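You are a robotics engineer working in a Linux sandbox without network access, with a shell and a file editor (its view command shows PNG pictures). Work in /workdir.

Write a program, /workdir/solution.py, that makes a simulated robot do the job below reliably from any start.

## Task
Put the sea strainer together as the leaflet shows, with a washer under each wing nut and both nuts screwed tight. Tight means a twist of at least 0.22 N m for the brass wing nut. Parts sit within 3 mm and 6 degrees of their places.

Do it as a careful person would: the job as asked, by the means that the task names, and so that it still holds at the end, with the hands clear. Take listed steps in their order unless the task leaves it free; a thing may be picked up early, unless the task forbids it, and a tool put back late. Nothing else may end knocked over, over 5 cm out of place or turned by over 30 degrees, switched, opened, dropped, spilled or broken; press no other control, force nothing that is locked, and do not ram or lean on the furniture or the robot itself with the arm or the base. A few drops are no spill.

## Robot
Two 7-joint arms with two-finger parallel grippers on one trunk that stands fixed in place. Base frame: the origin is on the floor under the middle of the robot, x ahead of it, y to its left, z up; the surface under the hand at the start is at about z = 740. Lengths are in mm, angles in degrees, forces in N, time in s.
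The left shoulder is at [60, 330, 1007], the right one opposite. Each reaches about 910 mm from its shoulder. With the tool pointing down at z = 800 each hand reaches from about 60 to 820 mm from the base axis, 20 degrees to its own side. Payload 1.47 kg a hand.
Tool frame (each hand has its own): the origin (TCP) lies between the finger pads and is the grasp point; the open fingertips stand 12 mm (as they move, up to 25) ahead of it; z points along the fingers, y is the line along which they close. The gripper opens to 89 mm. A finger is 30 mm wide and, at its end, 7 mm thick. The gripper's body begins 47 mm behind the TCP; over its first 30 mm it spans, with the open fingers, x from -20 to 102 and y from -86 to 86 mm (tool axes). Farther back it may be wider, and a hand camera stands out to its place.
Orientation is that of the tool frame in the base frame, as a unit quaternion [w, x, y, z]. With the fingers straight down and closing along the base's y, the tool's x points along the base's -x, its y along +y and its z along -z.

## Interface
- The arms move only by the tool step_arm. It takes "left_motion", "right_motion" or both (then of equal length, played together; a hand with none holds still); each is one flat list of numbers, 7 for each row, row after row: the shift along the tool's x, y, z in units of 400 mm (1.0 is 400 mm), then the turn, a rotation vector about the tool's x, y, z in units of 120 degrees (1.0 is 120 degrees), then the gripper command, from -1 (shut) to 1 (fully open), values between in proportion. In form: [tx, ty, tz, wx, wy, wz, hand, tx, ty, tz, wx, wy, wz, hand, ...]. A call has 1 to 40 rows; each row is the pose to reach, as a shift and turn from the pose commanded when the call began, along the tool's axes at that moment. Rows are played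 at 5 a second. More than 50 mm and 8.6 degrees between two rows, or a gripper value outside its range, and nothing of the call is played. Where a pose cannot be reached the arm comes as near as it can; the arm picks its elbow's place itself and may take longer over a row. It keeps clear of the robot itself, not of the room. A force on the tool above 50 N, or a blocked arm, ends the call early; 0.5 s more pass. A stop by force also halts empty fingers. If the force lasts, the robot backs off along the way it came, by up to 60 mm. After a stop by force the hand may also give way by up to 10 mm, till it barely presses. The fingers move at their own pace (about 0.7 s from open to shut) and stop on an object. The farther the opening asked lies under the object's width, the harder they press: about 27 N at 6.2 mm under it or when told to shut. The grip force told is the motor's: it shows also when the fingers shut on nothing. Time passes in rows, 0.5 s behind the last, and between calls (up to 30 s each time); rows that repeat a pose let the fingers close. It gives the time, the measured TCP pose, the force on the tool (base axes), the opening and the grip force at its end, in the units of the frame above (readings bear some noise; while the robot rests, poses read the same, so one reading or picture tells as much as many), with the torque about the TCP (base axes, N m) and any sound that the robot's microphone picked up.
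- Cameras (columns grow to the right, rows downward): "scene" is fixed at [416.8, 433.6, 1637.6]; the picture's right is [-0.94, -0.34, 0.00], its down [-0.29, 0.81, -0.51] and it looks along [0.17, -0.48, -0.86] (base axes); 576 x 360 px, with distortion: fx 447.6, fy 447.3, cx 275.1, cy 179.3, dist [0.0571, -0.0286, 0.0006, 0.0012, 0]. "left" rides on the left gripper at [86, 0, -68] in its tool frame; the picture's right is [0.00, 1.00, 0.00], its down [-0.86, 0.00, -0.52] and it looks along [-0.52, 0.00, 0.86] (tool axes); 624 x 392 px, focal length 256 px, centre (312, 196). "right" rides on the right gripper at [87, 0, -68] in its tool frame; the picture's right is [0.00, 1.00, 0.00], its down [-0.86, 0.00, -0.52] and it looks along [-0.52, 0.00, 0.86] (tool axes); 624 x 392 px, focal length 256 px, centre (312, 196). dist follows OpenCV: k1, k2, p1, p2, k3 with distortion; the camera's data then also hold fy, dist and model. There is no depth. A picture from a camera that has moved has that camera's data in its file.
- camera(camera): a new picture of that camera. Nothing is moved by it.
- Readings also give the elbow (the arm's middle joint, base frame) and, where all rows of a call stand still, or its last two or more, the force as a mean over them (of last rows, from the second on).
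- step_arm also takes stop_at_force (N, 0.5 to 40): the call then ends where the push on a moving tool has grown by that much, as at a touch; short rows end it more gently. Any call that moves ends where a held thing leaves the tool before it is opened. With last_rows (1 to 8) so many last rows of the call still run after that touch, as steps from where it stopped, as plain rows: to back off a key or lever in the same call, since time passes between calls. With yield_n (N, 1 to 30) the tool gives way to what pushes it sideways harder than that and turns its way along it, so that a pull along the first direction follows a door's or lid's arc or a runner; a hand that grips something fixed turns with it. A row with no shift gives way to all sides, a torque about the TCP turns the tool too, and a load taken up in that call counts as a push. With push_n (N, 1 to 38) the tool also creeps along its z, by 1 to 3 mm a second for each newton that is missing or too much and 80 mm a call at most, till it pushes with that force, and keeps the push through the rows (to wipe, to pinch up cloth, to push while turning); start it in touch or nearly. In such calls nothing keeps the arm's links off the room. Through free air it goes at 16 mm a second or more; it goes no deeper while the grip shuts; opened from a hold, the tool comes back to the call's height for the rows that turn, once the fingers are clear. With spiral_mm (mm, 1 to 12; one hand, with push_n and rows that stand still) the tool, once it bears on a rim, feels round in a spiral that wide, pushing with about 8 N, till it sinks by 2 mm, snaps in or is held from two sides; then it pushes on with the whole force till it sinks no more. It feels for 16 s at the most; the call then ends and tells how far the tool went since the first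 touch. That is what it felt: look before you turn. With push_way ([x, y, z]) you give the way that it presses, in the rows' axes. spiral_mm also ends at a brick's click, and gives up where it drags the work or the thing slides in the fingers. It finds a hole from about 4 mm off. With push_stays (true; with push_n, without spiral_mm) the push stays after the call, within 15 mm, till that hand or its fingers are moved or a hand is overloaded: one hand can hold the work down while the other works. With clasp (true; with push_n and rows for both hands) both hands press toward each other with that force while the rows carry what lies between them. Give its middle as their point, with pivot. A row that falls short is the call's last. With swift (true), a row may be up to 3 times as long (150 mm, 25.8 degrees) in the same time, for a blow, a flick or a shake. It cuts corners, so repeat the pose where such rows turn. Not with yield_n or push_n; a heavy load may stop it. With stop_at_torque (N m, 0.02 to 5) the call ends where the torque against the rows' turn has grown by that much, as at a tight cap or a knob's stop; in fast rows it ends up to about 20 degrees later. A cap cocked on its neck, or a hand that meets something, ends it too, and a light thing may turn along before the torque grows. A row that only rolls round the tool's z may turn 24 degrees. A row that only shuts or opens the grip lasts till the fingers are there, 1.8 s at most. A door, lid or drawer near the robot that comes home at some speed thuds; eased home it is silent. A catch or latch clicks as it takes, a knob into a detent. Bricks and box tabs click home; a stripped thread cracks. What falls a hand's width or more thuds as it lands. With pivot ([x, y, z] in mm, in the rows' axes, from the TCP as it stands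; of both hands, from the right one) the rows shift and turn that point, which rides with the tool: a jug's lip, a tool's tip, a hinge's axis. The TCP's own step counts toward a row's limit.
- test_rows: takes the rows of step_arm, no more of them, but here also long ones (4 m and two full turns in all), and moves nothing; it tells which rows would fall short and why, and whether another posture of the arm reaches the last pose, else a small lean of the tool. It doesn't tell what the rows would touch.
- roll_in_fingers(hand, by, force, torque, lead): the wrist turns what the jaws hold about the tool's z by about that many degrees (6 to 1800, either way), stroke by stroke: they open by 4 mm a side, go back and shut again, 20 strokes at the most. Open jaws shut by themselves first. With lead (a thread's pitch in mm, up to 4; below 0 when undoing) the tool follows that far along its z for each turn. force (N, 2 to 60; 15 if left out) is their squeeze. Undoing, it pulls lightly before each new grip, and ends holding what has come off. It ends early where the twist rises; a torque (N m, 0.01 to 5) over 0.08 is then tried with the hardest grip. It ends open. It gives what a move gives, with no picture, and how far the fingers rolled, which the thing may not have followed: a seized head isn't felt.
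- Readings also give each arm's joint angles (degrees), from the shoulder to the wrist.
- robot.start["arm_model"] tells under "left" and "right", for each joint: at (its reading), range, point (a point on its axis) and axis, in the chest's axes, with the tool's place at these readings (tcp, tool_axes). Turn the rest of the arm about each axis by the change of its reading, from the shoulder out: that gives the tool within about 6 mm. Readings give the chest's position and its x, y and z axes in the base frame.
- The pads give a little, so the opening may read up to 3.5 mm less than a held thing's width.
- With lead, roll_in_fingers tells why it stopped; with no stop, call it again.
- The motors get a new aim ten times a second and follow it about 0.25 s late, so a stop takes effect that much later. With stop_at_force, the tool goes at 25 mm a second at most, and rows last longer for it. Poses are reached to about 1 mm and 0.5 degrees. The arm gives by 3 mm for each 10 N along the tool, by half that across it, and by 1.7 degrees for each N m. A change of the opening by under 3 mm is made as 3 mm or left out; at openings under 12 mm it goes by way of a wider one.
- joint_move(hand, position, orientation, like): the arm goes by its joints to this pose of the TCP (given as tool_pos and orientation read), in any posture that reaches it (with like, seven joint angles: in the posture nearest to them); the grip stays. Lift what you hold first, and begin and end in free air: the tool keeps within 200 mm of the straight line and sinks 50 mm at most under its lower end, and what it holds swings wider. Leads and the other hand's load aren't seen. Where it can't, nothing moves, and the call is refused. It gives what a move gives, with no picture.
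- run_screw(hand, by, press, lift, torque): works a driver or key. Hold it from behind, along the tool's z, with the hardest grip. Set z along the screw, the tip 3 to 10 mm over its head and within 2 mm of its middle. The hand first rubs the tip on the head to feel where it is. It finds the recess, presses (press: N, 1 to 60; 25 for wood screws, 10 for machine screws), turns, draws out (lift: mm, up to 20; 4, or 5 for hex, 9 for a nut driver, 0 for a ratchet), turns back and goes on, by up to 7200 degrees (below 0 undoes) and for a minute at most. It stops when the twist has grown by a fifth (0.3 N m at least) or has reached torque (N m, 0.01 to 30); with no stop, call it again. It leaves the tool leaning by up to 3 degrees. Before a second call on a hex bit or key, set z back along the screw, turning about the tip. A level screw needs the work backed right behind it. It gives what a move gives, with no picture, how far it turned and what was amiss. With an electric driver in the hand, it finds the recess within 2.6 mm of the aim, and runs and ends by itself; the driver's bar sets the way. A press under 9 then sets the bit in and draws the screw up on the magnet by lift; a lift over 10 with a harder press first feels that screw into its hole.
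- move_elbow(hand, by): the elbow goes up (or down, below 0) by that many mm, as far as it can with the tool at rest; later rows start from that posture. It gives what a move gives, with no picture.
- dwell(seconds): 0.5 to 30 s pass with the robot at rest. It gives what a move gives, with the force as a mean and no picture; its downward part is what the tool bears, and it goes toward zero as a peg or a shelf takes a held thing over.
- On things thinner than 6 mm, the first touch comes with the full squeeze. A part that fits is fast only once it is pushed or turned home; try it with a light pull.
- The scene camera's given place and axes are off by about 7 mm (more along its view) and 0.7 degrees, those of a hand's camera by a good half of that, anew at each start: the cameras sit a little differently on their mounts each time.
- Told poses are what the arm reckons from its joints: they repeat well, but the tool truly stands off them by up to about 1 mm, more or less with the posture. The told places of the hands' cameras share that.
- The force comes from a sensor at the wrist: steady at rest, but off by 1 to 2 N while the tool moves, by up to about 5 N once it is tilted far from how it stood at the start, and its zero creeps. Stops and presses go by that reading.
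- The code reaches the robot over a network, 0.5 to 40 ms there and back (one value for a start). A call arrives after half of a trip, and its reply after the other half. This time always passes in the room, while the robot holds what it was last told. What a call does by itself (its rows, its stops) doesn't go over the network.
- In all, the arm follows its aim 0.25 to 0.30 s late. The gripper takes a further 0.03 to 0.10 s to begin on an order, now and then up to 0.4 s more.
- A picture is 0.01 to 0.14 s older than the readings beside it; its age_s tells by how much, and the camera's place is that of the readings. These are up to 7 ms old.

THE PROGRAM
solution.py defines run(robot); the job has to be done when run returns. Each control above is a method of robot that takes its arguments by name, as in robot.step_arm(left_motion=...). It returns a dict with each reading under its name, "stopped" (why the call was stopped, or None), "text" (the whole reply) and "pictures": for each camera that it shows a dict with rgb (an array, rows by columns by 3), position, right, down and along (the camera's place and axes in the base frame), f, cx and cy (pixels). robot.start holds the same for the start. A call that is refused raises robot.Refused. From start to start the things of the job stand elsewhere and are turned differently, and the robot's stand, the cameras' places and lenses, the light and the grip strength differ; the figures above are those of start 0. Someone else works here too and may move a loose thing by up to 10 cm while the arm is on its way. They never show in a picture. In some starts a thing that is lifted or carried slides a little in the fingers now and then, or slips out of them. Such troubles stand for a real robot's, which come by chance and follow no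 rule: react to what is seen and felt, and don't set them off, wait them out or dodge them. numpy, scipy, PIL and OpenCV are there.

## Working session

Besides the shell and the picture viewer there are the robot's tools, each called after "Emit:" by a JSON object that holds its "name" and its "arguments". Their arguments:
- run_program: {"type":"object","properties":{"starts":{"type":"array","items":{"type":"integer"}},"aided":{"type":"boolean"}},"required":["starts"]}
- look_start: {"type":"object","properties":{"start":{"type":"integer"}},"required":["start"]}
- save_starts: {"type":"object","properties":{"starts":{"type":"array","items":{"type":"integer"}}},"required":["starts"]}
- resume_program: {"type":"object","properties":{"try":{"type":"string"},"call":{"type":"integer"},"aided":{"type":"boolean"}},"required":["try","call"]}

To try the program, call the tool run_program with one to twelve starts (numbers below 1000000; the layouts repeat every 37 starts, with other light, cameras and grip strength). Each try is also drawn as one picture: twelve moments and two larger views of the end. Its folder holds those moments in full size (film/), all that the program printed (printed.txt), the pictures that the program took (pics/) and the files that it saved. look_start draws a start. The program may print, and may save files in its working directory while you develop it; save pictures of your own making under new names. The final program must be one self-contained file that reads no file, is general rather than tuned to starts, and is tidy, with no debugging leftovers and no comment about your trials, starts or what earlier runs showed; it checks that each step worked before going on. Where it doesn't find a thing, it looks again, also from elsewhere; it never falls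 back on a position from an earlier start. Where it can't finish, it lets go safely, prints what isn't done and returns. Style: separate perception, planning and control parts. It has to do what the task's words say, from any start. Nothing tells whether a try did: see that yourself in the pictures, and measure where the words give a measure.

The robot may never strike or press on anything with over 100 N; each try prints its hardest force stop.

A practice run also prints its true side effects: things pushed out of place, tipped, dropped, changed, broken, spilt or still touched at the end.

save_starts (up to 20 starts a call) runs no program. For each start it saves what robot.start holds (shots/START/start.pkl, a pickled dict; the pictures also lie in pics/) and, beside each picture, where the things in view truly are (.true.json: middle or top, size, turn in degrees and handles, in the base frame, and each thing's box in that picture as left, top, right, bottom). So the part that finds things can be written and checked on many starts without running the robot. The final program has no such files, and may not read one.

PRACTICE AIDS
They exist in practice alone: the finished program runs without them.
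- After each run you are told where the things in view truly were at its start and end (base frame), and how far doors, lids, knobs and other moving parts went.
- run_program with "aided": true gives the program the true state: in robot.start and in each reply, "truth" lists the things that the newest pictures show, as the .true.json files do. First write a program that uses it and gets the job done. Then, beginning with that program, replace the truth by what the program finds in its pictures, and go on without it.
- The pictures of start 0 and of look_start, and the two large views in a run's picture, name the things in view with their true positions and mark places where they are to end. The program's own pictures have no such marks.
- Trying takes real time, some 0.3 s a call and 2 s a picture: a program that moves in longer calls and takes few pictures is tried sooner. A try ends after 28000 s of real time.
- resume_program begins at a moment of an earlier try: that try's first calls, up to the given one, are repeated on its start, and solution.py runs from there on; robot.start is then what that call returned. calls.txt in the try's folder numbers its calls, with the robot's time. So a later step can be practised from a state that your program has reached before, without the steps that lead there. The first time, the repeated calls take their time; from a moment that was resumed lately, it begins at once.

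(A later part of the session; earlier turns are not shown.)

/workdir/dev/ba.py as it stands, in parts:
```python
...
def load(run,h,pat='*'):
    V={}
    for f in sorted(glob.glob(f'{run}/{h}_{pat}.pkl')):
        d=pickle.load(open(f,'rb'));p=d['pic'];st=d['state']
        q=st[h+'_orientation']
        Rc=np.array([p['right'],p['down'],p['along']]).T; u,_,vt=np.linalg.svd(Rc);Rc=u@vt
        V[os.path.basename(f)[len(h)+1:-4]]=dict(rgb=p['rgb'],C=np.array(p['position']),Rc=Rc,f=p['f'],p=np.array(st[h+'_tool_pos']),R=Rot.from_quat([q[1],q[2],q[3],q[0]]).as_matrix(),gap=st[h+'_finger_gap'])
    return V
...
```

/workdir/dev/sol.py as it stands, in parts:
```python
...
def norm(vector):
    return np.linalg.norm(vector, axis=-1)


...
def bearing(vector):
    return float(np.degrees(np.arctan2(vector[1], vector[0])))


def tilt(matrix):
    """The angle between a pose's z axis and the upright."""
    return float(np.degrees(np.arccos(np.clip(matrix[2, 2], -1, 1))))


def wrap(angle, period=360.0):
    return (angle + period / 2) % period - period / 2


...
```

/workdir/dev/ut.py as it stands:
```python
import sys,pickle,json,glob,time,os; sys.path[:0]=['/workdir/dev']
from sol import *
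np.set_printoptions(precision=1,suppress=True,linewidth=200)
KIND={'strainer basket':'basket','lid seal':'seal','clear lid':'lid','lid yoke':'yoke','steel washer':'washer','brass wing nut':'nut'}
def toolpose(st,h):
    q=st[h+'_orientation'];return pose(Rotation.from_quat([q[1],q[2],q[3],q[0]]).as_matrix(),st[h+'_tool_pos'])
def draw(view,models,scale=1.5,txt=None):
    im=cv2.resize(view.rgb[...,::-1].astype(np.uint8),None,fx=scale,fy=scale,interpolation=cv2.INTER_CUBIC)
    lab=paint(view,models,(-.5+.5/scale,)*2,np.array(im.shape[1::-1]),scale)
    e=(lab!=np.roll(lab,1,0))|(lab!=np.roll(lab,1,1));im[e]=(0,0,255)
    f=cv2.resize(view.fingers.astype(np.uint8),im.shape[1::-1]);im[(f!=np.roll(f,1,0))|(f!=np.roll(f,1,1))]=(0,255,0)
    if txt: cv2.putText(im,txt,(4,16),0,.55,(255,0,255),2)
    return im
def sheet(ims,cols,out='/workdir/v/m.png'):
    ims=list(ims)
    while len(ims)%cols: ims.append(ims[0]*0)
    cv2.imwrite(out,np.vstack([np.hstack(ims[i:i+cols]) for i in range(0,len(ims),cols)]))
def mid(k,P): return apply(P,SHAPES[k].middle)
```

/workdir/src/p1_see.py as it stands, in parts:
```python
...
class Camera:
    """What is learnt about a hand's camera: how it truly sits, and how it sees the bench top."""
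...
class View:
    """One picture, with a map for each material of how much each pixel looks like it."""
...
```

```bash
        down = -place[:3, 2] if tilt(place) < 25 else -UP
        down = unit(down - across * np.dot(down, across))
        if abs(across[2]) > 0.42:
            continue
        tip = tip_reach(pinch.width)
        corners = np.array([(x, y * (pinch.width / 2 + 4), tip) for x in (15, -15) for y in (1, -1)])
        for way, lean in itertools.product((across, -across), leans):
            tool = pose(np.c_[np.cross(way, down), way, down], point) @ turn(y=lean)
            tool = tool @ shift(x=np.clip(0.45 * lean, -9, 9), z=pinch.depth - tip)
            lowest = apply(tool, corners)
            sunk = max(floor - apply(inverse(place), lowest)[:, 2].min(), TABLE_Z - lowest[:, 2].min(), 0)
            yield shift(z=sunk) @ tool, pinch


def seat_tools(world, kind, stud, grip, hand):
    """The tool poses that put a held part on its seat, in every way that it may sit, and their costs."""
    seat = world.seat(kind, stud)
    yaws = (0, 180) if kind in ("basket", "yoke") else range(0, 360, 15)
    leans = (0, 2, 4, 6, 8) if stud else (0,)
    way = turn(z=bearing(seat[:3, 3] - SHOULDER[hand]) + 90)[:3, 0]
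    options = list(itertools.product(leans, yaws))
    tools = np.array([turn_about(seat[:3, 3], -lean * way) @ seat @ turn(z=yaw) for lean, yaw in options]) @ inverse(grip)
    tools = shift(z=RELEASE_HEIGHT.get(kind, 0.0)) @ tools
    hover = shift(z=HOVER_HEIGHT - SEAT_HEIGHT[kind] - RELEASE_HEIGHT.get(kind, 0.0))
    costs = np.maximum(strain(hand, tools), strain(hand, hover @ tools)) + [12.0 * lean for lean, _ in options]
    if kind == "nut":
        costs += 0.2 * np.maximum(abs(roll_of(hand, tools) - stroke_rolls(hand)[0]) - 20, 0)
    if kind == "washer":
        costs += 25 * abs(tools[:, :3, 1] @ seat[:3, 1])
    return tools, costs


HOVER_HEIGHT = STUD_TOP + 10.0
RELEASE_HEIGHT = {"seal": 4.0, "washer": 7.0, "nut": 6.0}


def stroke_rolls(hand):
    """The rolls between which a hand turns a nut clockwise by half a turn."""
    return (70.0, 250.0) if hand == "right" else (270.0, 90.0)


def best_seat_tool(world, space, kind, stud, grip, gap, hand, extra=lambda tools: 0.0):
    tools, costs = seat_tools(world, kind, stud, grip, hand)
    costs = costs + extra(tools)
    order = [i for i in np.argsort(costs)[:24] if np.isfinite(costs[i])]
    if order:
        for i, room in zip(order, space.clearance(hand, tools[order], gap, snug=True)):
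            if room > -3.0:
                return tools[i], costs[i]
    return None, np.inf


def shortfall(grip):
    """By how much a held part falls short of upright when the hand leans over as far as it can."""
    down = -grip[:3, 2]
    lean = np.degrees(np.arccos(np.clip(down[2], -1, 1)))
    return max(lean - (58.0 if down[0] < 0 else 34.0), 0.0)


def plans(world, part, stud, hand_cost):
    """Ways to take a part, the best first; hand_cost rates tool poses by how far a hand has to go."""
    kind, space = part.kind, Space(world, part)
    options = list(grips(kind, part.pose))
    if not options:
        return []
    tools = np.array([tool for tool, _ in options])
    standing = tilt(part.pose) < 35
    base = (0.5 if standing else 0.15) * np.degrees(np.arccos(np.clip(
        -tools[:, :3, 2] @ (part.pose[:3, 2] if standing else UP), -1, 1))) + 0.1 * lean_of(tools)
    if kind == "washer" and part.pose[2, 3] > TABLE_Z + 4:
        base += 60 * abs(tools[:, :3, 1] @ world.body[:3, 0])
    for failed in part.failed_grips:
        base += 30 * (norm(tools[:, :3, 3] - failed[:3, 3]) < 12) * (abs(tools[:, :3, 1] @ failed[:3, 1]) > 0.93)
    ranked = []
    for hand in HANDS:
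        costs = base + np.maximum(strain(hand, tools), strain(hand, shift(z=45) @ tools)) + hand_cost(hand, tools)
        ranked += [(costs[i], hand, i) for i in np.flatnonzero(np.isfinite(costs))]
    found = []
    for cost, hand, i in sorted(ranked):
        if len(found) >= 4 and cost > sorted(plan.cost for plan in found)[1]:
            break
        tool, pinch = options[i]
        if space.clearance(hand, tool, pinch.opening) < -2.5:
            cost += 25
            if space.clearance(hand, tool, pinch.width + 9, snug=True) < -2.5:
                continue
            pinch = pinch._replace(opening=pinch.width + 9)
        grip, seat_cost = inverse(tool) @ part.pose, np.inf
        if pinch.may_seat:
            seat_cost = best_seat_tool(world, space, kind, stud, grip, pinch.width + 10, hand)[1]
        detour = 90 + 20 * (standing and not pinch.may_seat) + 0.8 * shortfall(grip) + 60 * (shortfall(grip) > 33)
        found.append(Plan(hand, part, tool, pinch, np.isfinite(seat_cost), cost + min(seat_cost, 89) if
                          np.isfinite(seat_cost) else cost + detour))
    return sorted(found, key=lambda plan: plan.cost)


def seating_hand(world, kind, stud):
    """The hand that is nearer to a part's seat."""
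    return min(HANDS, key=lambda hand: norm(world.seat(kind, stud)[:3, 3] - SHOULDER[hand]))


def free_spots(world, space, part, hand, next_hand):
    """Bare places on the bench for a held part, handy for this hand and for the one that takes it next."""
    busy = ~world.ground.smooth | (space.heights[::2, ::2] > 0)
    busy = cv2.medianBlur(busy.view(np.uint8), 3)
    room = cv2.distanceTransform(1 - busy, cv2.DIST_L2, 5)[::4, ::4] * GRID_CELL - SHAPES[part.kind].radius
    spots = world.ground.cells[::4, ::4]
    costs = 0.8 * np.maximum(50 - room, 0) + 0.04 * norm(spots - part.middle[:2])
    for user in (hand, next_hand):
        costs += 0.25 * np.maximum(abs(norm(spots - SHOULDER[user][:2]) - 530) - 90, 0)
    costs[room < 8] = np.inf
    chosen = []
    while len(chosen) < 14 and np.isfinite(costs.min()):
        best = np.unravel_index(costs.argmin(), costs.shape)
        chosen.append((costs[best], spots[best]))
        costs[norm(spots - spots[best]) < 45] = np.inf
    return chosen


def set_down_tools(world, part, stud, grip, gap, hand):
    """Tool poses that stand a held part on a free spot as upright as can be, the best first."""
    kind, space = part.kind, Space(world, part)
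    next_hand = seating_hand(world, kind, stud)
    load = apply(grip, SHAPES[kind].points)
    lowest = np.vstack([load, box_points(finger_boxes(gap)[::4], 40.0)])
    righting = swing(UP, -grip[:3, 2])
    full = norm(righting)
    leans = [full] if full < 20 else [lean for lean in (full, 58.0, 52.0, 45.0, 34.0, 20.0, 0.0) if lean <= min(full, 58)]
    tools, costs = [], []
    for lean, yaw in itertools.product(leans, range(0, 360, 20)):
        attitude = turn(z=yaw) @ DOWN @ turn(*(-unit(righting) * lean))
        place = attitude @ grip
        attitude = shift(*-apply(place, SHAPES[kind].middle)[:2], TABLE_Z - apply(attitude, lowest)[:, 2].min()) @ attitude
        cost = 0.9 * (full - lean) + 0.1 * lean + 40 * (full - lean > 33)
        if kind == "yoke":
            cost += 15 * abs(place[:3, 1] @ world.body[:3, 0])
        tools.append(attitude)
        costs.append(cost)
    ranked = []
    for spot_cost, spot in free_spots(world, space, part, hand, next_hand):
        there = shift(*spot) @ np.array(tools)
        total = spot_cost + np.array(costs) + np.maximum(strain(hand, there), strain(hand, shift(z=50) @ there))
        ranked += [(total[i], there[i]) for i in np.flatnonzero(np.isfinite(total))]
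    ranked.sort(key=lambda entry: entry[0])
    return (tool for _, tool in ranked if space.clearance(hand, tool, min(gap + 16, FULLY_OPEN)) > -2.5)


def fork_tool(hand, nut, roll):
    """The tool over a nut, its tips beside the wings, with the least lean that lets the arm reach; or None."""
    tips = nut[:3, 3] + (0, 0, 14.0)
    for lean in np.arange(0, 12.1, 1.0):
        tool = tool_pose(hand, tips, roll, lean, tip_reach(13.0))
        if np.isfinite(strain(hand, shift(z=14) @ tool)):
            return tool
    return None
E
cat > src/p4_ctl.py <<'E'


# ======================================================================================
# Control: one arm
# ======================================================================================

class Setback(Exception):
    """A step did not go as planned; it may be tried again."""


class Unfinished(Exception):
    """The job cannot be taken any further."""


Load = namedtuple("Load", "part grip width")


class Arm:
    """Plays moves on one arm and keeps its last readings, its commanded pose and what it holds."""

    def __init__(self, robot, hand, camera):
        self.robot, self.hand, self.camera = robot, hand, camera
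        self.readings = robot.start
        self.aim, self.gap_aim = self.tool, FULLY_OPEN
        self.load = None
        self.parked = False

    def _reading(self, name):
        return np.array(self.readings[f"{self.hand}_{name}"], float)

    @property
    def tool(self):
        w, x, y, z = self._reading("orientation")
        return pose(Rotation.from_quat([x, y, z, w]).as_matrix(), self._reading("tool_pos"))

    @property
    def gap(self):
        return float(self._reading("finger_gap"))

    @property
    def squeeze(self):
        return float(self._reading("grip_force"))

    @property
    def force(self):
        return self._reading("force")

    @property
    def twist(self):
        """The torque that works against a clockwise turn about the upright."""
        return float(self._reading("torque")[2])

    @property
    def roll(self):
        """The commanded roll, on the same winding as the wrist's last joint."""
        wound = self._reading("joint angles")[6] + 168.0
        return wound + wrap(roll_of(self.hand, self.aim) - wound)

    def view(self, picture=None):
        picture = picture or self.robot.camera(camera=self.hand)["pictures"][self.hand]
        return View(picture, self.camera, self.tool, self.gap)

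    def _rows(self, tools, gaps):
        rows, turned = [], np.zeros(3)
        for tool, gap in zip(tools, gaps):
            step = inverse(self.aim) @ tool
            vector = rotation_vector(step)
            way = unit(vector if norm(vector) > 1e-6 else turned)
            turned = min((vector + laps * 360 * way for laps in (0, 1, -1)), key=lambda option: norm(option - turned))
            rows += [*(step[:3, 3] / 400), *(turned / 120), np.clip(gap / 44.5 - 1, -1, 1)]
        return {f"{self.hand}_motion": [float(value) for value in rows]}

    def _steps(self, legs, pace):
        """Cuts legs, each a list of poses, into rows of even length."""
        rows, last = [], self.aim
        for leg in legs:
            knots = [last] + list(leg)
            moves = [(b[:3, 3] - a[:3, 3], rotation_vector(inverse(a) @ b)) for a, b in zip(knots, knots[1:])]
            ends = np.cumsum([max(norm(way) / pace, norm(vector) / 8.0, 1e-9) for way, vector in moves])
            if ends[-1] > 1e-3:
                count = int(np.ceil(ends[-1]))
                for mark in np.interp(np.linspace(0, ends[-1], count + 1)[1:], np.r_[0, ends], np.arange(len(knots))):
                    i = min(int(mark), len(moves) - 1)
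                    rows.append(shift(*moves[i][0] * (mark - i)) @ knots[i] @ turn(*moves[i][1] * (mark - i)))
            last = knots[-1]
        return rows or [last]

    def play(self, tools, **options):
        """Plays rows; returns whether a touch or a twist that was asked to end them did so."""
        self.parked = False
        resumed = 0
        while tools:
            chunk = tools[:40 if norm(rotation_vector(inverse(self.aim) @ tools[:21][-1])) < 80 or len(tools) < 21 else 20]
            self.readings = self.robot.step_arm(**self._rows(chunk, [self.gap_aim] * len(chunk)), **options)
            stop = self.readings["stopped"]
            self.aim = self.tool if stop else chunk[-1]
            if stop and "left the tool" in stop:
                if self.load and not self.holds():
                    raise Setback(f"the {self.load.part.kind} slipped out of the fingers")
                resumed += 1
                if resumed > 6:
                    raise Setback("the hand keeps stopping")
                reached = np.argmin([norm(tool[:3, 3] - self.aim[:3, 3]) + norm(rotation_vector(inverse(tool) @ self.aim))
                                     for tool in chunk])
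                tools = self._steps([[tools[reached]]], 25.0) + tools[reached + 1:]
            elif stop and "amount asked" in stop:
                return True
            elif stop:
                raise Setback(f"the {self.hand} arm was stopped: {stop}")
            else:
                tools = tools[len(chunk):]
        return False

    def holds(self):
        return self.gap > 0.5 * self.load.width and self.squeeze > 0.3

    def reaches(self, legs):
        rows = self._steps(legs, 150.0)
        rows = rows[::-max(len(rows) // 12, 1)][::-1]
        return "fall short" not in self.robot.test_rows(**self._rows(rows, [self.gap_aim] * len(rows)))["text"]

    def follow(self, legs, pace=45.0):
        goal = legs[-1][-1]
        self.play(self._steps(legs, pace))
        miss = inverse(goal) @ self.tool
        if norm(miss[:3, 3]) > 8 or norm(rotation_vector(miss)) > 5:
            self.aim = goal
            raise Setback(f"the {self.hand} arm fell short of its pose")

    def move(self, goal, pace=25.0):
        self.follow([[goal]], pace)

    def lower(self, goal, force=4.0, pace=2.5, last=4.0):
        """Goes straight to a pose, the last millimetres very slowly; returns whether it touched on the way."""
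        way = goal[:3, 3] - self.aim[:3, 3]
        rows = self._steps([[shift(*-unit(way) * min(last, norm(way))) @ goal]], pace)
        count = int(np.ceil(min(last, norm(way)) / 0.9))
        rows += [shift(*(rows[-1][:3, 3] - goal[:3, 3]) * share) @ goal for share in np.linspace(1, 0, count + 1)[1:]]
        return self.play(rows, stop_at_force=force)

    def set_gap(self, gap):
        self.gap_aim = gap
        self.play([self.aim] * 2)

    def press(self, tools, force, **options):
        """Plays rows while pressing straight down."""
        way = [float(value) for value in -self.aim[2, :3]]
        self.play(tools, push_n=force, push_way=way, **options)
        self.aim = shift(z=-0.3 * force) @ self.tool

    def spin_rows(self, angle, pace, sink=0.0):
        count = int(np.ceil(abs(angle) / pace))
        return [self.aim @ shift(z=sink * share) @ turn(z=angle * share) for share in np.linspace(0, 1, count + 1)[1:]]
E
cat > src/p5_job.py <<'E'


# ======================================================================================
# The job
# ======================================================================================

TIGHT_TWIST, SNUG_TWIST = 0.32, 0.14
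FORK_GAP, FORK_CLEAR_GAP, FORK_PLAY = 13.0, 49.0, 17.0


class Job:
    def __init__(self, robot):
        self.world = World()
        self.arms = {hand: Arm(robot, hand, self.world.cameras[hand]) for hand in HANDS}
        self.first_views = {hand: arm.view(robot.start["pictures"][hand]) for hand, arm in self.arms.items()}
        self.tight = set()

    # ---- getting about ----

    def travel(self, arm, goal, gap=None):
        """Takes a hand to a pose over all obstacles; returns False, without moving it, if it cannot get there."""
        for other in self.arms.values():
            if other is not arm:
                self.park(other)
        return self._go(arm, goal, gap)

    def _go(self, arm, goal, gap):
        load = arm.load and apply(arm.load.grip, SHAPES[arm.load.part.kind].points)
        space = Space(self.world, arm.load and arm.load.part)
        legs = route(arm.hand, arm.aim, arm.roll, goal, space, arm.gap, load)
        if legs and gap is not None and abs(gap - arm.gap_aim) > 1:
            risen = legs[0][0]
            legs = route(arm.hand, risen, arm.roll, goal, space, gap)
            legs = legs and [[risen]] + legs
            if not legs or not arm.reaches(legs):
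                return False
            if norm(legs[1][0][:3, 3] - arm.aim[:3, 3]) > 2:
                arm.follow(legs[:2])
            arm.gap_aim, legs = gap, legs[2:]
        elif not legs or not arm.reaches(legs):
            return False
        arm.follow(legs, 30.0 if arm.load else 45.0)
        return True

    def park(self, arm):
        """Takes a hand out of the other's way, to its own side."""
        if arm.parked:
            return
        spot = (300.0, 430.0 * SIDE[arm.hand], TABLE_Z + Ground.TALLEST + 55)
        rolls = (np.clip(arm.roll, 60, 280), 130.0)
        if not any(self._go(arm, tool_pose(arm.hand, spot, roll), FULLY_OPEN) for roll in rolls):
            raise Setback(f"the {arm.hand} arm found no way aside")
        arm.parked = True

    def hand_cost(self, hand, tools):
        arm = self.arms[hand]
        return 6.0 * arm.parked + 0.03 * abs(roll_of(hand, tools) - arm.roll)

    # ---- looking ----

    def look(self, arm):
        view = arm.view()
        if arm.load:
            arm.load.part.pose = view.tool @ arm.load.grip
        self.world.update(view)
        return view

    def view_of(self, point, distance, hands=HANDS, roll=None, aside=0.0):
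        """Brings a camera to look at a point; returns its arm, or None."""
        space = Space(self.world)
        options = [(cost + 8 * self.arms[hand].parked, hand, tool) for hand in hands for cost, tool in
                   viewpoints(hand, point, distance, space, self.arms[hand].roll if roll is None else roll, aside)[:3]]
        for _, hand, tool in sorted(options, key=lambda option: option[0]):
            if self.travel(self.arms[hand], tool, FULLY_OPEN):
                return self.arms[hand]
        return None

    def survey(self):
        """Finds the body, learns from it how each camera sits, and takes stock of the bench."""
        world = self.world
        for view in self.first_views.values():
            world.spot_body(view)
        for point in self.search_points():
            if world.body_rating > 0.3:
                break
            arm = self.view_of(point, 330.0)
            if arm:
                world.spot_body(arm.view())
        if world.body is None:
            raise Unfinished("the strainer's body was not found")
        poses, views = [], []
        for hand in HANDS:
            own = []
            for roll, distance, aside in ((45, 240, 0), (125, 170, 70), (215, 200, -80), (295, 120, 0), (170, 260, 40)):
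                if self.view_of(apply(world.body, (0, 0, 80)), distance, [hand], roll, aside):
                    own.append(self.arms[hand].view())
                    world.spot_body(own[-1])
                if len(own) == 4:
                    break
            poses.append(calibrate(own, world.body, []) if own else None)
            views += own
        if any(place is None for place in poses):
            raise Unfinished("the cameras could not be calibrated on the body")
        step = inverse(poses[0]) @ poses[1]
        world.body = poses[0] @ shift(*step[:3, 3] / 2) @ turn(z=wrap(rotation_vector(step)[2], 180) / 2)
        for view in list(self.first_views.values()) + views:
            world.update(view)

    def search_points(self):
        points = [np.array([x, y, TABLE_Z]) for x in (420.0, 620.0, 820.0) for y in (-440.0, -220.0, 0.0, 220.0, 440.0)]
        return sorted(points, key=lambda point: (point[1] > 0, norm(point - (620, 0, TABLE_Z))))

    def find(self, kind):
        """The loose parts of a kind whose places are known; searches the bench while there are none."""
        world = self.world

        def known():
            return [part for part in world.parts if part.kind == kind and part.state == LOOSE and part.pose is not None]

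        hints = [part.last_place for part in world.parts
                 if part.kind == kind and part.state == LOOSE and part.last_place is not None]
        looks = [((*hint[:2], TABLE_Z + 60 * world.by_body(hint)), 170.0, roll) for hint in hints for roll in (None, 110, 290)]
        looks += [(apply(world.body @ turn(z=angle), (90, 0, 20)), 150.0, None) for angle in range(45, 360, 90)]
        for roll in (60, 240):
            looks += [(point, 210.0, roll) for point in self.search_points()]
        for count, (point, distance, roll) in enumerate(looks):
            if known():
                break
            if count == len(looks) // 2:
                world.ruled_out.clear()
            arm = self.view_of(point, distance, roll=roll)
            if arm:
                self.look(arm)
        if not known():
            raise Unfinished(f"no {kind} was found")
        return known()

    # ---- taking and putting down ----

    def approach(self, kind, stud):
        """Brings a hand over a part, looking and planning anew as it nears; returns the plan."""
        last, stage = None, 0
        for _ in range(9):
            options = sorted((plan for part in self.find(kind) for plan in plans(self.world, part, stud, self.hand_cost)[:4]),
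                             key=lambda plan: plan.cost - 25 * self._continues(plan, last))
            if stage == 2 and options and self._continues(options[0], last):
                return options[0]
            stage = min(stage, 1) if options and last and options[0].hand == last.hand and norm(
                options[0].part.middle - last.tool[:3, 3]) < 130 else 0
            for plan in options:
                top = apply(plan.part.pose, SHAPES[kind].points)[:, 2].max()
                height = top + (105.0, 52.0)[stage] - plan.tool[2, 3]
                space, arm = Space(self.world), self.arms[plan.hand]
                over = shift(z=max(height, 25.0)) @ plan.tool
                over = shift(z=max(8 - space.clearance(plan.hand, over, FULLY_OPEN), 0)) @ over
                if self.travel(arm, over, FULLY_OPEN):
                    break
                plan.part.failed_grips.append(plan.tool)
            else:
                self.study(self.find(kind)[0])
                last, stage = None, 0
                continue
            self.look(arm)
            last, stage = plan, stage + 1
        raise Setback(f"no hand got a good way to the {kind}")

    @staticmethod
    def _continues(plan, last):
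        if last is None or plan.hand != last.hand:
            return False
        step = inverse(last.tool) @ plan.tool
        return bool(norm(step[:3, 3]) < 9 and norm(rotation_vector(step)) < 12)

    def study(self, part):
        """Looks at a part and what surrounds it from two sides."""
        point = part.middle
        for roll in (80, 260):
            arm = self.view_of(point, 150.0, roll=roll)
            if arm:
                self.look(arm)

    def take(self, plan):
        """Grips a part, lifts it a little and finds how it sits in the fingers."""
        arm, part, pinch = self.arms[plan.hand], plan.part, plan.pinch
        top = apply(part.pose, SHAPES[part.kind].points)[:, 2].max()
        tips = apply(plan.tool, box_points(finger_boxes(pinch.opening)[::4], 40.0))[:, 2].min()
        arm.gap_aim = pinch.opening
        arm.follow([[shift(z=arm.aim[2, 3] - plan.tool[2, 3]) @ plan.tool], [shift(z=max(top + 5 - tips, 6)) @ plan.tool]], 12.0)
        to_table = tips < TABLE_Z + 1.5
        arm.lower(shift(z=-2.5 * to_table) @ plan.tool, last=6.0 if to_table else 2.0)
        short = arm.tool[2, 3] - plan.tool[2, 3]
        part.failed_grips.append(plan.tool)
        if short > max(pinch.depth - 1.5, 2.5):
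            raise Setback(f"a finger met something over the {part.kind}")
        arm.set_gap(0.0)
        width = arm.gap
        if abs(width - pinch.width) > 4.5 and not (part.kind == "nut" and 12 < width < 43):
            arm.set_gap(pinch.opening)
            part.views = []
            raise Setback(f"the fingers did not close on the {part.kind}")
        off = inverse(arm.tool) @ plan.tool
        part.state = HELD
        arm.load = Load(part, shift(off[0, 3], 0, off[2, 3]) @ inverse(plan.tool) @ part.pose, width)
        arm.move(shift(z=16 + max(-Space(self.world, part).clearance(
            arm.hand, arm.aim, width, apply(arm.load.grip, SHAPES[part.kind].points)), 0)) @ arm.aim, 8.0)
        self.check_load(arm)
        part.failed_grips.clear()

    def check_load(self, arm):
        """Makes sure that the hand still holds its part and measures how; returns the view."""
        part = arm.load.part
        if not arm.holds():
            raise Setback(f"the {part.kind} slipped out of the fingers")
        view = arm.view()
        found = self.world.in_hand(part, view, arm.load.grip)
        if found.score > 0.35:
            arm.load = arm.load._replace(grip=inverse(view.tool) @ found.pose)
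        part.put(view.tool @ arm.load.grip)
        return view

    def let_go(self, arm, by=14.0):
        """Opens the fingers; the part is then taken to be where it was held."""
        part, grip, width = arm.load
        arm.load, part.state = None, LOOSE
        part.put(arm.tool @ grip)
        arm.set_gap(min(max(width, arm.gap) + by, FULLY_OPEN))

    def set_down(self, arm, stud):
        """Stands the held part on a free spot, as upright as the hand can."""
        part, grip, _ = arm.load
        for tool in itertools.islice(set_down_tools(self.world, part, stud, grip, arm.gap, arm.hand), 0, 40, 2):
            if self.travel(arm, shift(z=18) @ tool):
                break
        else:
            raise Setback(f"no free spot was in reach for the {part.kind}")
        arm.lower(shift(z=-8) @ tool, force=3.0, pace=1.6, last=1.0)
        self.let_go(arm, 16.0)
        if tilt(part.pose) < 40:
            part.put(shift(*part.pose[:2, 3], TABLE_Z) @ turn(*swing(part.pose[:3, 2], UP)) @ pose(part.pose[:3, :3]))
        arm.move(shift(z=45) @ arm.aim @ shift(z=-12), 12.0)

    def recover(self):
        """After a setback: frees the hands, and forgets the place of a part that fell."""
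        for arm in self.arms.values():
            if arm.load and arm.holds():
                try:
                    self.set_down(arm, None)
                except Setback:
                    pass
            if arm.load and not arm.holds():
                part, grip, width = arm.load
                arm.load = None
                part.put(arm.tool @ grip)
                part.forget()
                arm.set_gap(min(width + 16, FULLY_OPEN))
            if arm.load:
                raise Unfinished(f"the {arm.load.part.kind} could not be put down")

    # ---- putting a part in its place ----

    def line_up(self, arm, stud):
        """Holds the part over its seat; returns the tool pose that seats it, or None if the hand cannot."""
        world, part = self.world, arm.load.part
        rise = shift(z=HOVER_HEIGHT - SEAT_HEIGHT[part.kind] - RELEASE_HEIGHT.get(part.kind, 0.0))
        goal, offset = None, np.eye(4)
        for _ in range(5):
            def nearness(tools):
                return (0.03 if goal is None else 0.5) * abs(roll_of(arm.hand, tools) - arm.roll)

            tool, _ = best_seat_tool(world, Space(world, part), part.kind, stud, arm.load.grip, arm.gap + 10, arm.hand, nearness)
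            if tool is None:
                return None
            tool = offset @ tool
            if goal is None:
                if not self.travel(arm, rise @ tool):
                    return None
            else:
                step = inverse(rise @ goal) @ rise @ tool
                if norm(step[:3, 3]) < 2.5 and norm(rotation_vector(step)) < 2.5:
                    return tool
                arm.follow([[shift(z=4) @ rise @ tool], [rise @ tool]], 12.0)
            goal = tool
            offset = world.body_in(self.check_load(arm)) @ inverse(world.body)
        return goal

    def insert(self, arm, tool):
        """Lowers the held part to its seat, feeling for the way in if it catches; returns whether it got there."""
        kind = arm.load.part.kind
        entry = shift(z={"basket": 22.0, "seal": 7.0, "lid": 12.0}.get(kind, STUD_TOP + 2.5 - SEAT_HEIGHT[kind]
                                                                   - RELEASE_HEIGHT.get(kind, 0.0))) @ tool
        end = shift(z=0.0 if kind == "washer" else -3.0) @ tool
        allowed = {"yoke": 4.0, "washer": 5.0, "nut": 6.0}.get(kind, 3.0)
        arm.move(shift(z=arm.aim[2, 3] - tool[2, 3]) @ tool, 10.0)
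        if not arm.lower(entry, pace=4.5, last=1.0):
            arm.lower(end, pace=1.5, last=1.0)
        if arm.tool[2, 3] - tool[2, 3] > allowed and kind != "seal":
            arm.press([arm.aim] * 5, 5.0, spiral_mm=3.0)
        return arm.tool[2, 3] - tool[2, 3] < allowed

    def seat(self, arm, stud):
        """Puts the held part in its place; returns False if this grip does not allow it."""
        part = arm.load.part
        for _ in range(3):
            tool = self.line_up(arm, stud)
            if tool is None:
                return False
            if self.insert(arm, tool):
                break
            arm.move(shift(z=TABLE_Z + HOVER_HEIGHT + 4 - (arm.tool @ arm.load.grip)[2, 3]) @ arm.aim, 8.0)
            self.check_load(arm)
        else:
            raise Setback(f"the {part.kind} did not go into its place")
        if part.kind == "nut":
            arm.press(arm.spin_rows(min(200.0, self._spare_turn(arm)), 12.0), 4.0)
        self.let_go(arm, 10.0 if part.kind == "seal" else 14.0)
        self.confirm(arm, part, stud)
        return True

    @staticmethod
    def _spare_turn(arm):
        """How far the wrist can still turn clockwise."""
        return ROLL_RANGE[1] - arm.roll if arm.hand == "right" else arm.roll - ROLL_RANGE[0]

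    def confirm(self, arm, part, stud):
        """Looks whether a part that was let go sits in its place."""
        world, kind = self.world, part.kind
        seat = world.seat(kind, stud)
        guess = seat @ turn(z=bearing((inverse(seat) @ part.pose)[:3, 0]))
        if kind == "nut":
            guess = shift(z=part.pose[2, 3] - seat[2, 3]) @ guess
        arm.move(shift(z=30) @ arm.aim, 15.0)
        arm.set_gap(FULLY_OPEN if kind != "seal" else arm.gap_aim)
        part.stud, views = stud, []
        part.put(guess)
        for further in (False, True):
            if further and not self.view_of(seat[:3, 3], 70.0, [arm.hand], 80.0 if arm.roll > 170 else 260.0):
                break
            views.append(arm.view())
            found, offset = world.on_seat(part, views, guess)
            if found.score > 0.4 and self._sits(kind, offset) and (further or kind != "seal"):
                part.state = SEATED
                part.put(seat @ offset if kind == "nut" else guess)
                return
        part.stud = None
        if found.score > KEPT_SCORE:
            part.put(found.pose, found.score, views)
        else:
            part.forget()
        raise Setback(f"the {kind} does not sit in its place")

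    @staticmethod
    def _sits(kind, offset):
        aside, high, lean = {"seal": (2.2, 1.6, 1.8), "nut": (2.0, 13.0, 12.0), "washer": (2.0, 6.0, 15.0)}.get(kind, (3.0, 2.5, 4.0))
        turned = abs(wrap(bearing(offset[:3, 0]), 180)) if kind == "basket" else 0.0
        return norm(offset[:2, 3]) < aside and -3 < offset[2, 3] < high and tilt(offset) < lean and turned < 6

    def install(self, kind, stud=None):
        """Gets one part from wherever it lies into its place."""
        for _ in range(30):
            try:
                plan = self.approach(kind, stud)
                arm = self.arms[plan.hand]
                self.take(plan)
                if not (plan.seats and self.seat(arm, stud)):
                    self.set_down(arm, stud)
            except Setback as setback:
                print(f"Trying again: {setback}.")
                self.recover()
            if self.world.seated(kind, stud):
                return
        raise Unfinished(f"the {kind} could not be put in its place")

    # ---- screwing the nuts down ----

    def measure_nut(self, arm, nut):
        """Finds a nut's height and the bearing of its wings; returns its height over its seat."""
        seat = self.world.seat("nut", nut.stud)
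        view = arm.view()
        found, offset = self.world.on_seat(nut, [view], nut.pose)
        if found.score < 0.5:
            found, offset = max((self.world.on_seat(nut, [view], nut.pose @ turn(z=yaw)) for yaw in range(0, 180, 30)),
                                key=lambda result: result[0].score)
        if found.score > 0.35:
            nut.put(seat @ shift(z=offset[2, 3]) @ turn(z=bearing(offset[:3, 0])))
        return nut.pose[2, 3] - seat[2, 3]

    def straddle(self, nut):
        """Brings the open fingers down on both sides of a nut's wings; returns the arm."""
        arm = self.arms[seating_hand(self.world, "nut", nut.stud)]
        for height in (14.0, 0.0):
            first = stroke_rolls(arm.hand)[0]
            wings = SIDE[arm.hand] * (bearing(nut.pose[:3, 0]) - bearing(nut.pose[:3, 3] - SHOULDER[arm.hand]))
            tool = fork_tool(arm.hand, nut.pose, first + wrap(wings - first + 45 * SIDE[arm.hand], 180) - 45 * SIDE[arm.hand])
            if tool is None or not self.travel(arm, shift(z=14.0) @ tool, FORK_CLEAR_GAP):
                raise Setback("a wing nut is out of reach")
            if height:
                self.measure_nut(arm, nut)
            elif arm.lower(tool, force=6.0):
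                raise Setback("a finger met something over a wing nut")
        return arm

    def stroke(self, arm, nut, angle, twist, pace):
        """Turns a nut between the half-closed fingers; returns the twist reached if that ended the turn."""
        arm.set_gap(FORK_GAP)
        before, rest, roll = arm.aim, arm.twist, arm.roll
        stopped = arm.play(arm.spin_rows(angle + FORK_PLAY, pace, angle / 360 * THREAD_PITCH), stop_at_torque=twist)
        reached = arm.twist - rest
        turned = max(abs(arm.roll - roll) - FORK_PLAY, 0.0)
        nut.put(shift(z=-turned / 360 * THREAD_PITCH) @ nut.pose @ turn(z=-turned))
        back = turned + FORK_PLAY if stopped else 0.0
        wanted = shift(z=-turned / 360 * THREAD_PITCH) @ before @ turn(z=turned)
        if stopped:
            arm.move(wanted)
        arm.set_gap(FORK_CLEAR_GAP)
        arm.aim = arm.aim
        if self._spare_turn(arm) < 100:
            arm.play(arm.spin_rows(-180 - FORK_PLAY * (not stopped), 22.0))
        elif not stopped:
            arm.move(wanted)
        return reached if stopped else None

    def screw(self, stud, down_to, twist):
        """Screws a nut down till it is that near its seat or the twist is reached; returns whether it was."""
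        nut = self.world.seated("nut", stud)
        arm = self.straddle(nut)
        height = self.measure_nut(arm, nut)
        for count in range(40):
            if height < down_to:
                return False
            angle = min(self._spare_turn(arm) - FORK_PLAY - 25, 180.0 if count else 360.0)
            reached = self.stroke(arm, nut, angle, twist, 20.0 if height > 1.8 else 4.0)
            if reached is not None:
                return True
            height = self.measure_nut(arm, nut)
            arm.move(shift(z=fork_tool(arm.hand, nut.pose, 170.0)[2, 3] - arm.aim[2, 3]) @ arm.aim)
        raise Setback("a wing nut does not go down its stud")

    def fasten(self, studs):
        """Runs both nuts down, so that the yoke stays level, and then tightens them in turn."""
        first, second = studs
        self.screw(first, 1.2, SNUG_TWIST)
        self.install("nut", second)
        self.screw(second, -5.0, SNUG_TWIST)
        for stud in (first, second):
            if self.screw(stud, -5.0, TIGHT_TWIST):
                self.tight.add(stud)

    # ---- the whole ----

    def assemble(self):
        self.survey()
        for kind in ("basket", "seal", "lid", "yoke"):
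            self.install(kind)
        studs = (1, -1)
        for stud in studs:
            self.install("washer", stud)
        self.install("nut", studs[0])
        self.fasten(studs)

    def withdraw(self):
        self.recover()
        for arm in self.arms.values():
            self.park(arm)

    def left_undone(self):
        undone = [f"the {part.kind} is not in its place" for part in self.world.parts if part.state != SEATED]
        return undone + ["a wing nut is not tight"] * (2 - len(self.tight))


def run(robot):
    job = Job(robot)
    for step in (job.assemble, job.withdraw):
        try:
            step()
        except (Unfinished, Setback, robot.Refused) as trouble:
            print(f"Stopped: {trouble}.")
    undone = job.left_undone()
    print("Not done: " + "; ".join(undone) + "." if undone else "The strainer is put together and both nuts are tight.")
E
cat > dev/hook.py <<'E'
# ---- development hook (not part of the final program) ----
import pickle as _pk, time as _time, traceback as _tb, os as _os, copy as _copy
np.set_printoptions(precision=1, suppress=True, linewidth=200)
_KIND={'strainer basket':'basket','lid seal':'seal','clear lid':'lid','lid yoke':'yoke','steel washer':'washer','brass wing nut':'nut'}
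class _S: n=0; calls=0; truth=[]; job=None; t0=_time.time(); views=[]
def _p(*a): print(f'[{_S.calls}]',*a)
def _f(T): return f"{T[:3,3]} hd{float(heading_of(T)):.0f} ln{float(lean_of(T)):.0f}"
def _terr(kind,P):
    T=[t for t in _S.truth if _KIND.get(t['name'])==kind]
    m=apply(P,SHAPES[kind].middle);s=f'{m} tl{tilt(P):.0f}'
    if not T: return s
    t=min(T,key=lambda t:norm(m-t['centre']))
    yaw=bearing(P[:3,0])+(90 if kind in('yoke','basket') else 0)
    return s+f" | err{m-t['centre']} tl{t['tilt']}"+(f" dyaw{wrap(yaw-t['yaw'],180):.1f}" if kind in('yoke','basket','nut') else '')
class _Robot:
    def __init__(s,r): s._r=r; s.start=r.start; s.Refused=r.Refused
    def __getattr__(s,name):
        f=getattr(s._r,name)
        def g(**k):
            r=f(**k);_S.calls+=1
            if name=='camera': _S.truth=r.get('truth') or []
            else:
                x=[l for l in r['text'].split('\n') if l.startswith(('heard','the right tool went','the left tool went')) or 'fall short' in l]
                if r.get('stopped') and 'amount asked' not in r['stopped']: x.append('STOP '+r['stopped'])
                if x: _p('   ',' / '.join(x)[:260])
            return r
        return g
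def _wrap(cls,name,after=None,before=None):
    f=getattr(cls,name)
    def g(s,*a,**k):
        if before: before(s,*a,**k)
        r=f(s,*a,**k)
        if after: after(r,s,*a,**k)
        return r
    setattr(cls,name,g)
def _flush():
    for v,d in _S.views:
        d['models']=_S.job.world.models() if _S.job else []; d['corr']=v.camera.correction; d['cal']=v.camera.calibrated; d['tint']=v.camera.table_colour
        _pk.dump(d,open(f"w{v.n:03d}.pkl",'wb'))
    _S.views=[]
_view=Arm.view
def _v(s,picture=None):
    _flush()
    pic=picture or s.robot.camera(camera=s.hand)['pictures'][s.hand]
    v=_view(s,pic);v.n=_S.n;_S.n+=1
    _S.views.append((v,dict(pic=pic,hand=s.hand,tool=s.tool,gap=s.gap,truth=_S.truth,before=_S.job.world.models() if _S.job else [],load=s.load and (s.load.part.kind,s.load.grip),call=_S.calls)));return v
Arm.view=_v
def _snap(job,tag):
    _flush();_p('==',tag,'clock',max(a.readings['clock'] for a in job.arms.values()),'real %.0f'%(_time.time()-_S.t0),'cpu %.0f'%_time.process_time())
def _surv(r,s):
    w=s.world;_p('body',w.body[:3,3],'%.2f'%bearing(w.body[:3,0]),[(c.correction[:3,3],rotation_vector(c.correction).round(2).tolist()) for c in w.cameras.values()])
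    _S.truth=list({(t['name'],tuple(t.get('centre',[0]))):t for t in s.arms['left'].robot.start.get('truth',[])}.values())
    for p in w.parts: _p('  ',p.kind,'MISSING' if p.pose is None else '%.2f '%p.score+_terr(p.kind,p.pose))
    np.savez_compressed('ground.npz',h=w.ground.height,s=w.ground.smooth,v=w.ground.viewed)
_wrap(Job,'survey',_surv)
_wrap(Job,'install',before=lambda s,*a:_snap(s,f'install {a}'))
_wrap(Job,'screw',before=lambda s,*a:_snap(s,f'screw {a}'))
_wrap(Job,'take',before=lambda s,p:_p('take',f'v{_S.n-1}',p.hand,_f(p.tool),'seats' if p.seats else 'DETOUR','c%.0f'%p.cost,'sc%.2f'%p.part.score,_terr(p.part.kind,p.part.pose)))
_wrap(World,'in_hand',lambda r,s,part,v,grip:_p('  held',f'v{v.n}','%.2f/%.1f'%(r.score,r.seen),'slid',(inverse(v.tool)@r.pose)[:3,3]-grip[:3,3],rotation_vector(inverse(v.tool)@r.pose@inverse(grip)),_terr(part.kind,r.pose)))
_wrap(World,'on_seat',lambda r,s,part,vs,g:_p('  on_seat',f'v{vs[-1].n}','%.2f/%.1f'%(r[0].score,r[0].seen),r[1][:3,3],_terr(part.kind,r[0].pose)))
_wrap(Job,'insert',lambda r,s,arm,tool:_p('  insert',r,_f(tool),'off',arm.tool[:3,3]-tool[:3,3],'F',arm.force,'gap',arm.gap))
_wrap(Job,'let_go',before=lambda s,arm,*a:_p('  let_go',_f(arm.tool),'gap',arm.gap,'F',arm.force))
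_wrap(Job,'stroke',lambda r,s,arm,nut,ang,tw,pace:r is not None and _p('  stroke stop %.3f'%r,'of',tw,'roll %.0f'%arm.roll))
_wrap(Job,'study',before=lambda s,p:_p('  study',p.kind))
_wrap(Part,'forget',before=lambda s:_p('  lost',s.kind,f'v{_S.n-1}',s.last_place))
_run=run
def run(robot):
    init=Job.__init__
    def i2(s,r): init(s,r);_S.job=s
    Job.__init__=i2
    try: _run(_Robot(robot))
    except Exception: print(_tb.format_exc())
    _snap(_S.job,'end')
E
python build.py dev/hook.py; python -c "import solution"; python - <<'E'
import pickle,numpy as np,sys
sys.path.insert(0,'dev')
from ut import *
for n in range(37):
    s=pickle.load(open(f'shots/{n}/start.pkl','rb'))
    for h in HANDS:
        T=toolpose(s,h);J=np.array(s[h+'_joint angles']);r=roll_of(h,T)
        if abs(r-J[6]-168)>14 or abs(J[4])>40: print(n,h,T[:3,3],'%.0f'%r,J)
E
```

```text
6 right [ 393.  -244.3 1073.2] 15 [  75.6  -40.5  -42.4  123.1  -26.2   89.1 -138.8]
9 left [ 401.   232.1 1043.2] 16 [  81.7  -41.9  -47.7  126.2  -29.8   85.6 -135. ]
10 left [ 386.7  254.1 1056.6] 13 [  75.   -43.7  -43.   126.9  -28.1   88.2 -138.1]
12 left [ 393.   244.1 1064. ] 14 [  76.   -41.2  -43.3  124.6  -26.8   88.  -138.3]
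13 left [ 383.5  258.7 1107.6] 12 [  83.7  -47.3  -42.9  117.8  -30.5   99.1 -134. ]
15 right [ 387.8 -559.4 1075.9] 325 [-50.3 -15.6  13.1 114.7   3.7  80.6 141.7]
18 right [ 393.  -243.7 1097.9] 15 [  76.5  -39.4  -41.6  118.6  -25.    92.7 -139.3]
21 right [ 372.2 -274.7 1119.4] 10 [  75.9  -45.8  -39.1  117.7  -27.1   99.7 -138.6]
24 right [ 380.8 -262.4 1091.8] 12 [  74.2  -43.7  -40.3  121.8  -26.6   93.8 -139.2]
34 left [ 387.1  253.7 1110.5] 13 [  84.1  -45.9  -43.3  116.8  -30.    98.7 -134.2]
```

Emit:
{"name": "run_program", "arguments": {"starts": [7], "aided": true}}

```text
start 7: the program ran to its end; ended at 89 s after 65 calls; force stops 0; side effects: strainer basket is still touched; picture: runs/019_start7/film.png
truly, at the start (base frame, mm): strainer basket middle [414.0, -11.0, 783.0], turned -134.0 degrees; lid seal middle [590.0, 312.0, 749.0], turned -90.0 degrees; clear lid middle [499.0, 168.0, 758.0], turned -105.0 degrees; lid yoke middle [715.0, -203.0, 746.0], turned -85.0 degrees; steel washer middle [585.0, -142.0, 749.0], turned -90.0 degrees; steel washer middle [585.0, -198.0, 749.0], turned -90.0 degrees; brass wing nut middle [496.0, -149.0, 749.0], turned 44.0 degrees; brass wing nut middle [529.0, -314.0, 749.0], turned 129.0 degrees
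truly, at the end (base frame, mm): strainer basket middle [371.0, -146.0, 784.0], turned -40.0 degrees; lid seal middle [590.0, 312.0, 749.0], turned -90.0 degrees; clear lid middle [499.0, 168.0, 758.0], turned -105.0 degrees; lid yoke middle [715.0, -203.0, 746.0], turned -85.0 degrees; steel washer middle [585.0, -142.0, 749.0], turned -90.0 degrees; steel washer middle [585.0, -198.0, 749.0], turned -90.0 degrees; brass wing nut middle [496.0, -149.0, 749.0], turned 44.0 degrees; brass wing nut middle [529.0, -314.0, 749.0], turned 129.0 degrees
[28] body [569.7  10.1 740. ] -0.22 [(array([ 1.4,  0.8, -7.8]), [0.09, -0.12, 0.03]), (array([-1.1, -0. ,  1.8]), [0.22, -0.26, 0.18])]
[28]    yoke 0.84 [ 715.8 -204.2  742. ] tl6 | err[ 0.8 -1.2 -4. ] tl3 dyaw-0.1
[28]    lid 0.83 [500.1 171.8 755.8] tl1 | err[ 1.1  3.8 -2.2] tl0
[28]    basket 0.75 [412.2  -7.8 780.5] tl2 | err[-1.8  3.2 -2.5] tl0 dyaw-11.6
[28]    seal 0.75 [592.3 317.1 743.8] tl7 | err[ 2.3  5.1 -5.2] tl8
[28]    nut 0.83 [ 528.4 -311.4  748.4] tl80 | err[-0.6  2.6 -0.6] tl90 dyaw-4.9
[28]    nut 0.83 [ 495.2 -149.8  746.7] tl91 | err[-0.8 -0.8 -2.3] tl90 dyaw-1.4
[28]    washer 0.89 [ 584.9 -142.3  747. ] tl2 | err[-0.1 -0.3 -2. ] tl0
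[28]    washer 0.89 [ 584.6 -199.   746.3] tl2 | err[-0.4 -1.  -2.7] tl0
[28] == install ('basket',) clock 31.8 real 29 cpu 14
[46] take v15 right [440.6  60.9 836.4] hd-133 ln5 seats c1 sc0.48 [442.9  64.4 785.5] tl5 | err[-0.1  1.4  2.5] tl0 dyaw-0.9
[51]   held v16 0.69/0.7 slid [0.1 0.2 1.5] [-0.5  1.5 -0.5] [441.9  63.3 799.9] tl6 | err[-0.1  0.3  0.9] tl0 dyaw0.6
[54]   held v17 0.88/0.7 slid [-4.3 -0.5  1.1] [ 0.4 -3.7 -0.5] [570.    8.6 909.5] tl4 | err[-0.  -1.4 -0.5] tl6 dyaw1.2
[56]   held v18 0.89/0.7 slid [-0.5  0.3  0.1] [-0.1 -0.1 -0.7] [570.5   9.5 910.2] tl0 | err[-0.5 -1.5  0.2] tl3 dyaw1.2
[59]     STOP stopped in row 7 (right hand): the force on the tool changed by as much as was asked; the commanded pose now lies on the row's line, as far along as the tool got
Trying again: the right arm was stopped: stopped in row 7 (right hand): the force on the tool changed by as much as was asked; the commanded pose now lies on the row's line, as far along as the tool got.
[62]     STOP stopped in row 13 (right hand): the force on the tool changed by as much as was asked; the commanded pose now lies on the row's line, as far along as the tool got
Stopped: the basket could not be put down.
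[65]     STOP stopped in row 13 (right hand): the force on the tool changed by as much as was asked; the commanded pose now lies on the row's line, as far along as the tool got
Stopped: the basket could not be put down.
Not done: the yoke is not in its place; the lid is not in its place; the basket is not in its place; the seal is not in its place; the nut is not in its place; the nut is not in its place; the washer is not in its place; the washer is not in its place; a wing nut is not tight; a wing nut is not tight.
[65] == end clock 88.8 real 66 cpu 20
```

```bash
cd /workdir; cat >> dev/ut.py <<'E'
def rundir(tag): return sorted(glob.glob(f'/workdir/runs/{tag}*'))[-1]
def loadview(run,n,cam=None):
    d=pickle.load(open(f'{rundir(run)}/w{n:03d}.pkl','rb'))
    if cam is None:
        cam=Camera();cam.correction=d['corr'];cam.calibrated=d['cal'];cam.table_colour=d['tint']
    v=View(d['pic'],cam,d['tool'],d['gap']);v.d=d;v.n=n;return v
def terr(kind,P,truth):
    T=[t for t in truth if KIND.get(t['name'])==kind];m=mid(kind,P);s=f'{m} tl{tilt(P):.0f}'
    if not T: return s
    t=min(T,key=lambda t:norm(m-t['centre']));yaw=bearing(P[:3,0])+(90 if kind in('yoke','basket') else 0)
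    return s+f" | err{m-t['centre']} tl{t['tilt']}"+(f" dyaw{wrap(yaw-t['yaw'],180):.1f}" if kind in('yoke','basket','nut') else '')
E
cat > dev/show.py <<'E'
# show.py run cols scale n... ; suffix r = raw, z = zoom on the middle
from ut import *
run,cols,sc=sys.argv[1],int(sys.argv[2]),float(sys.argv[3]);ims=[]
for a in sys.argv[4:]:
    n=int(a.rstrip('rzb'));v=loadview(run,n);M=[] if 'r' in a else v.d['before' if 'b' in a else 'models']
    if 'z' in a:
        im=draw(v,M,2*sc);h,w=im.shape[:2];im=im[int(h*.27):,w//4:][:int(392*sc),:int(624*sc)].copy();cv2.putText(im,a,(4,16),0,.55,(255,0,255),2)
    else: im=draw(v,M,sc,f"{a} {v.d['hand']} c{v.d['call']}")[:int(392*sc),:int(624*sc)]
    ims.append(im)
sheet(ims,cols)
E
ls runs/019_start7 | head -50 | tr '\n' ' '; python dev/show.py 019 3 1 2 3 4 5 6 7 8 9 13 14 15 17
```

```text
calls.txt film film.png ground.npz pics printed.txt solution.py w000.pkl w001.pkl w002.pkl w003.pkl w004.pkl w005.pkl w006.pkl w007.pkl w008.pkl w009.pkl w010.pkl w011.pkl w012.pkl w013.pkl w014.pkl w015.pkl w016.pkl w017.pkl w018.pkl 
```

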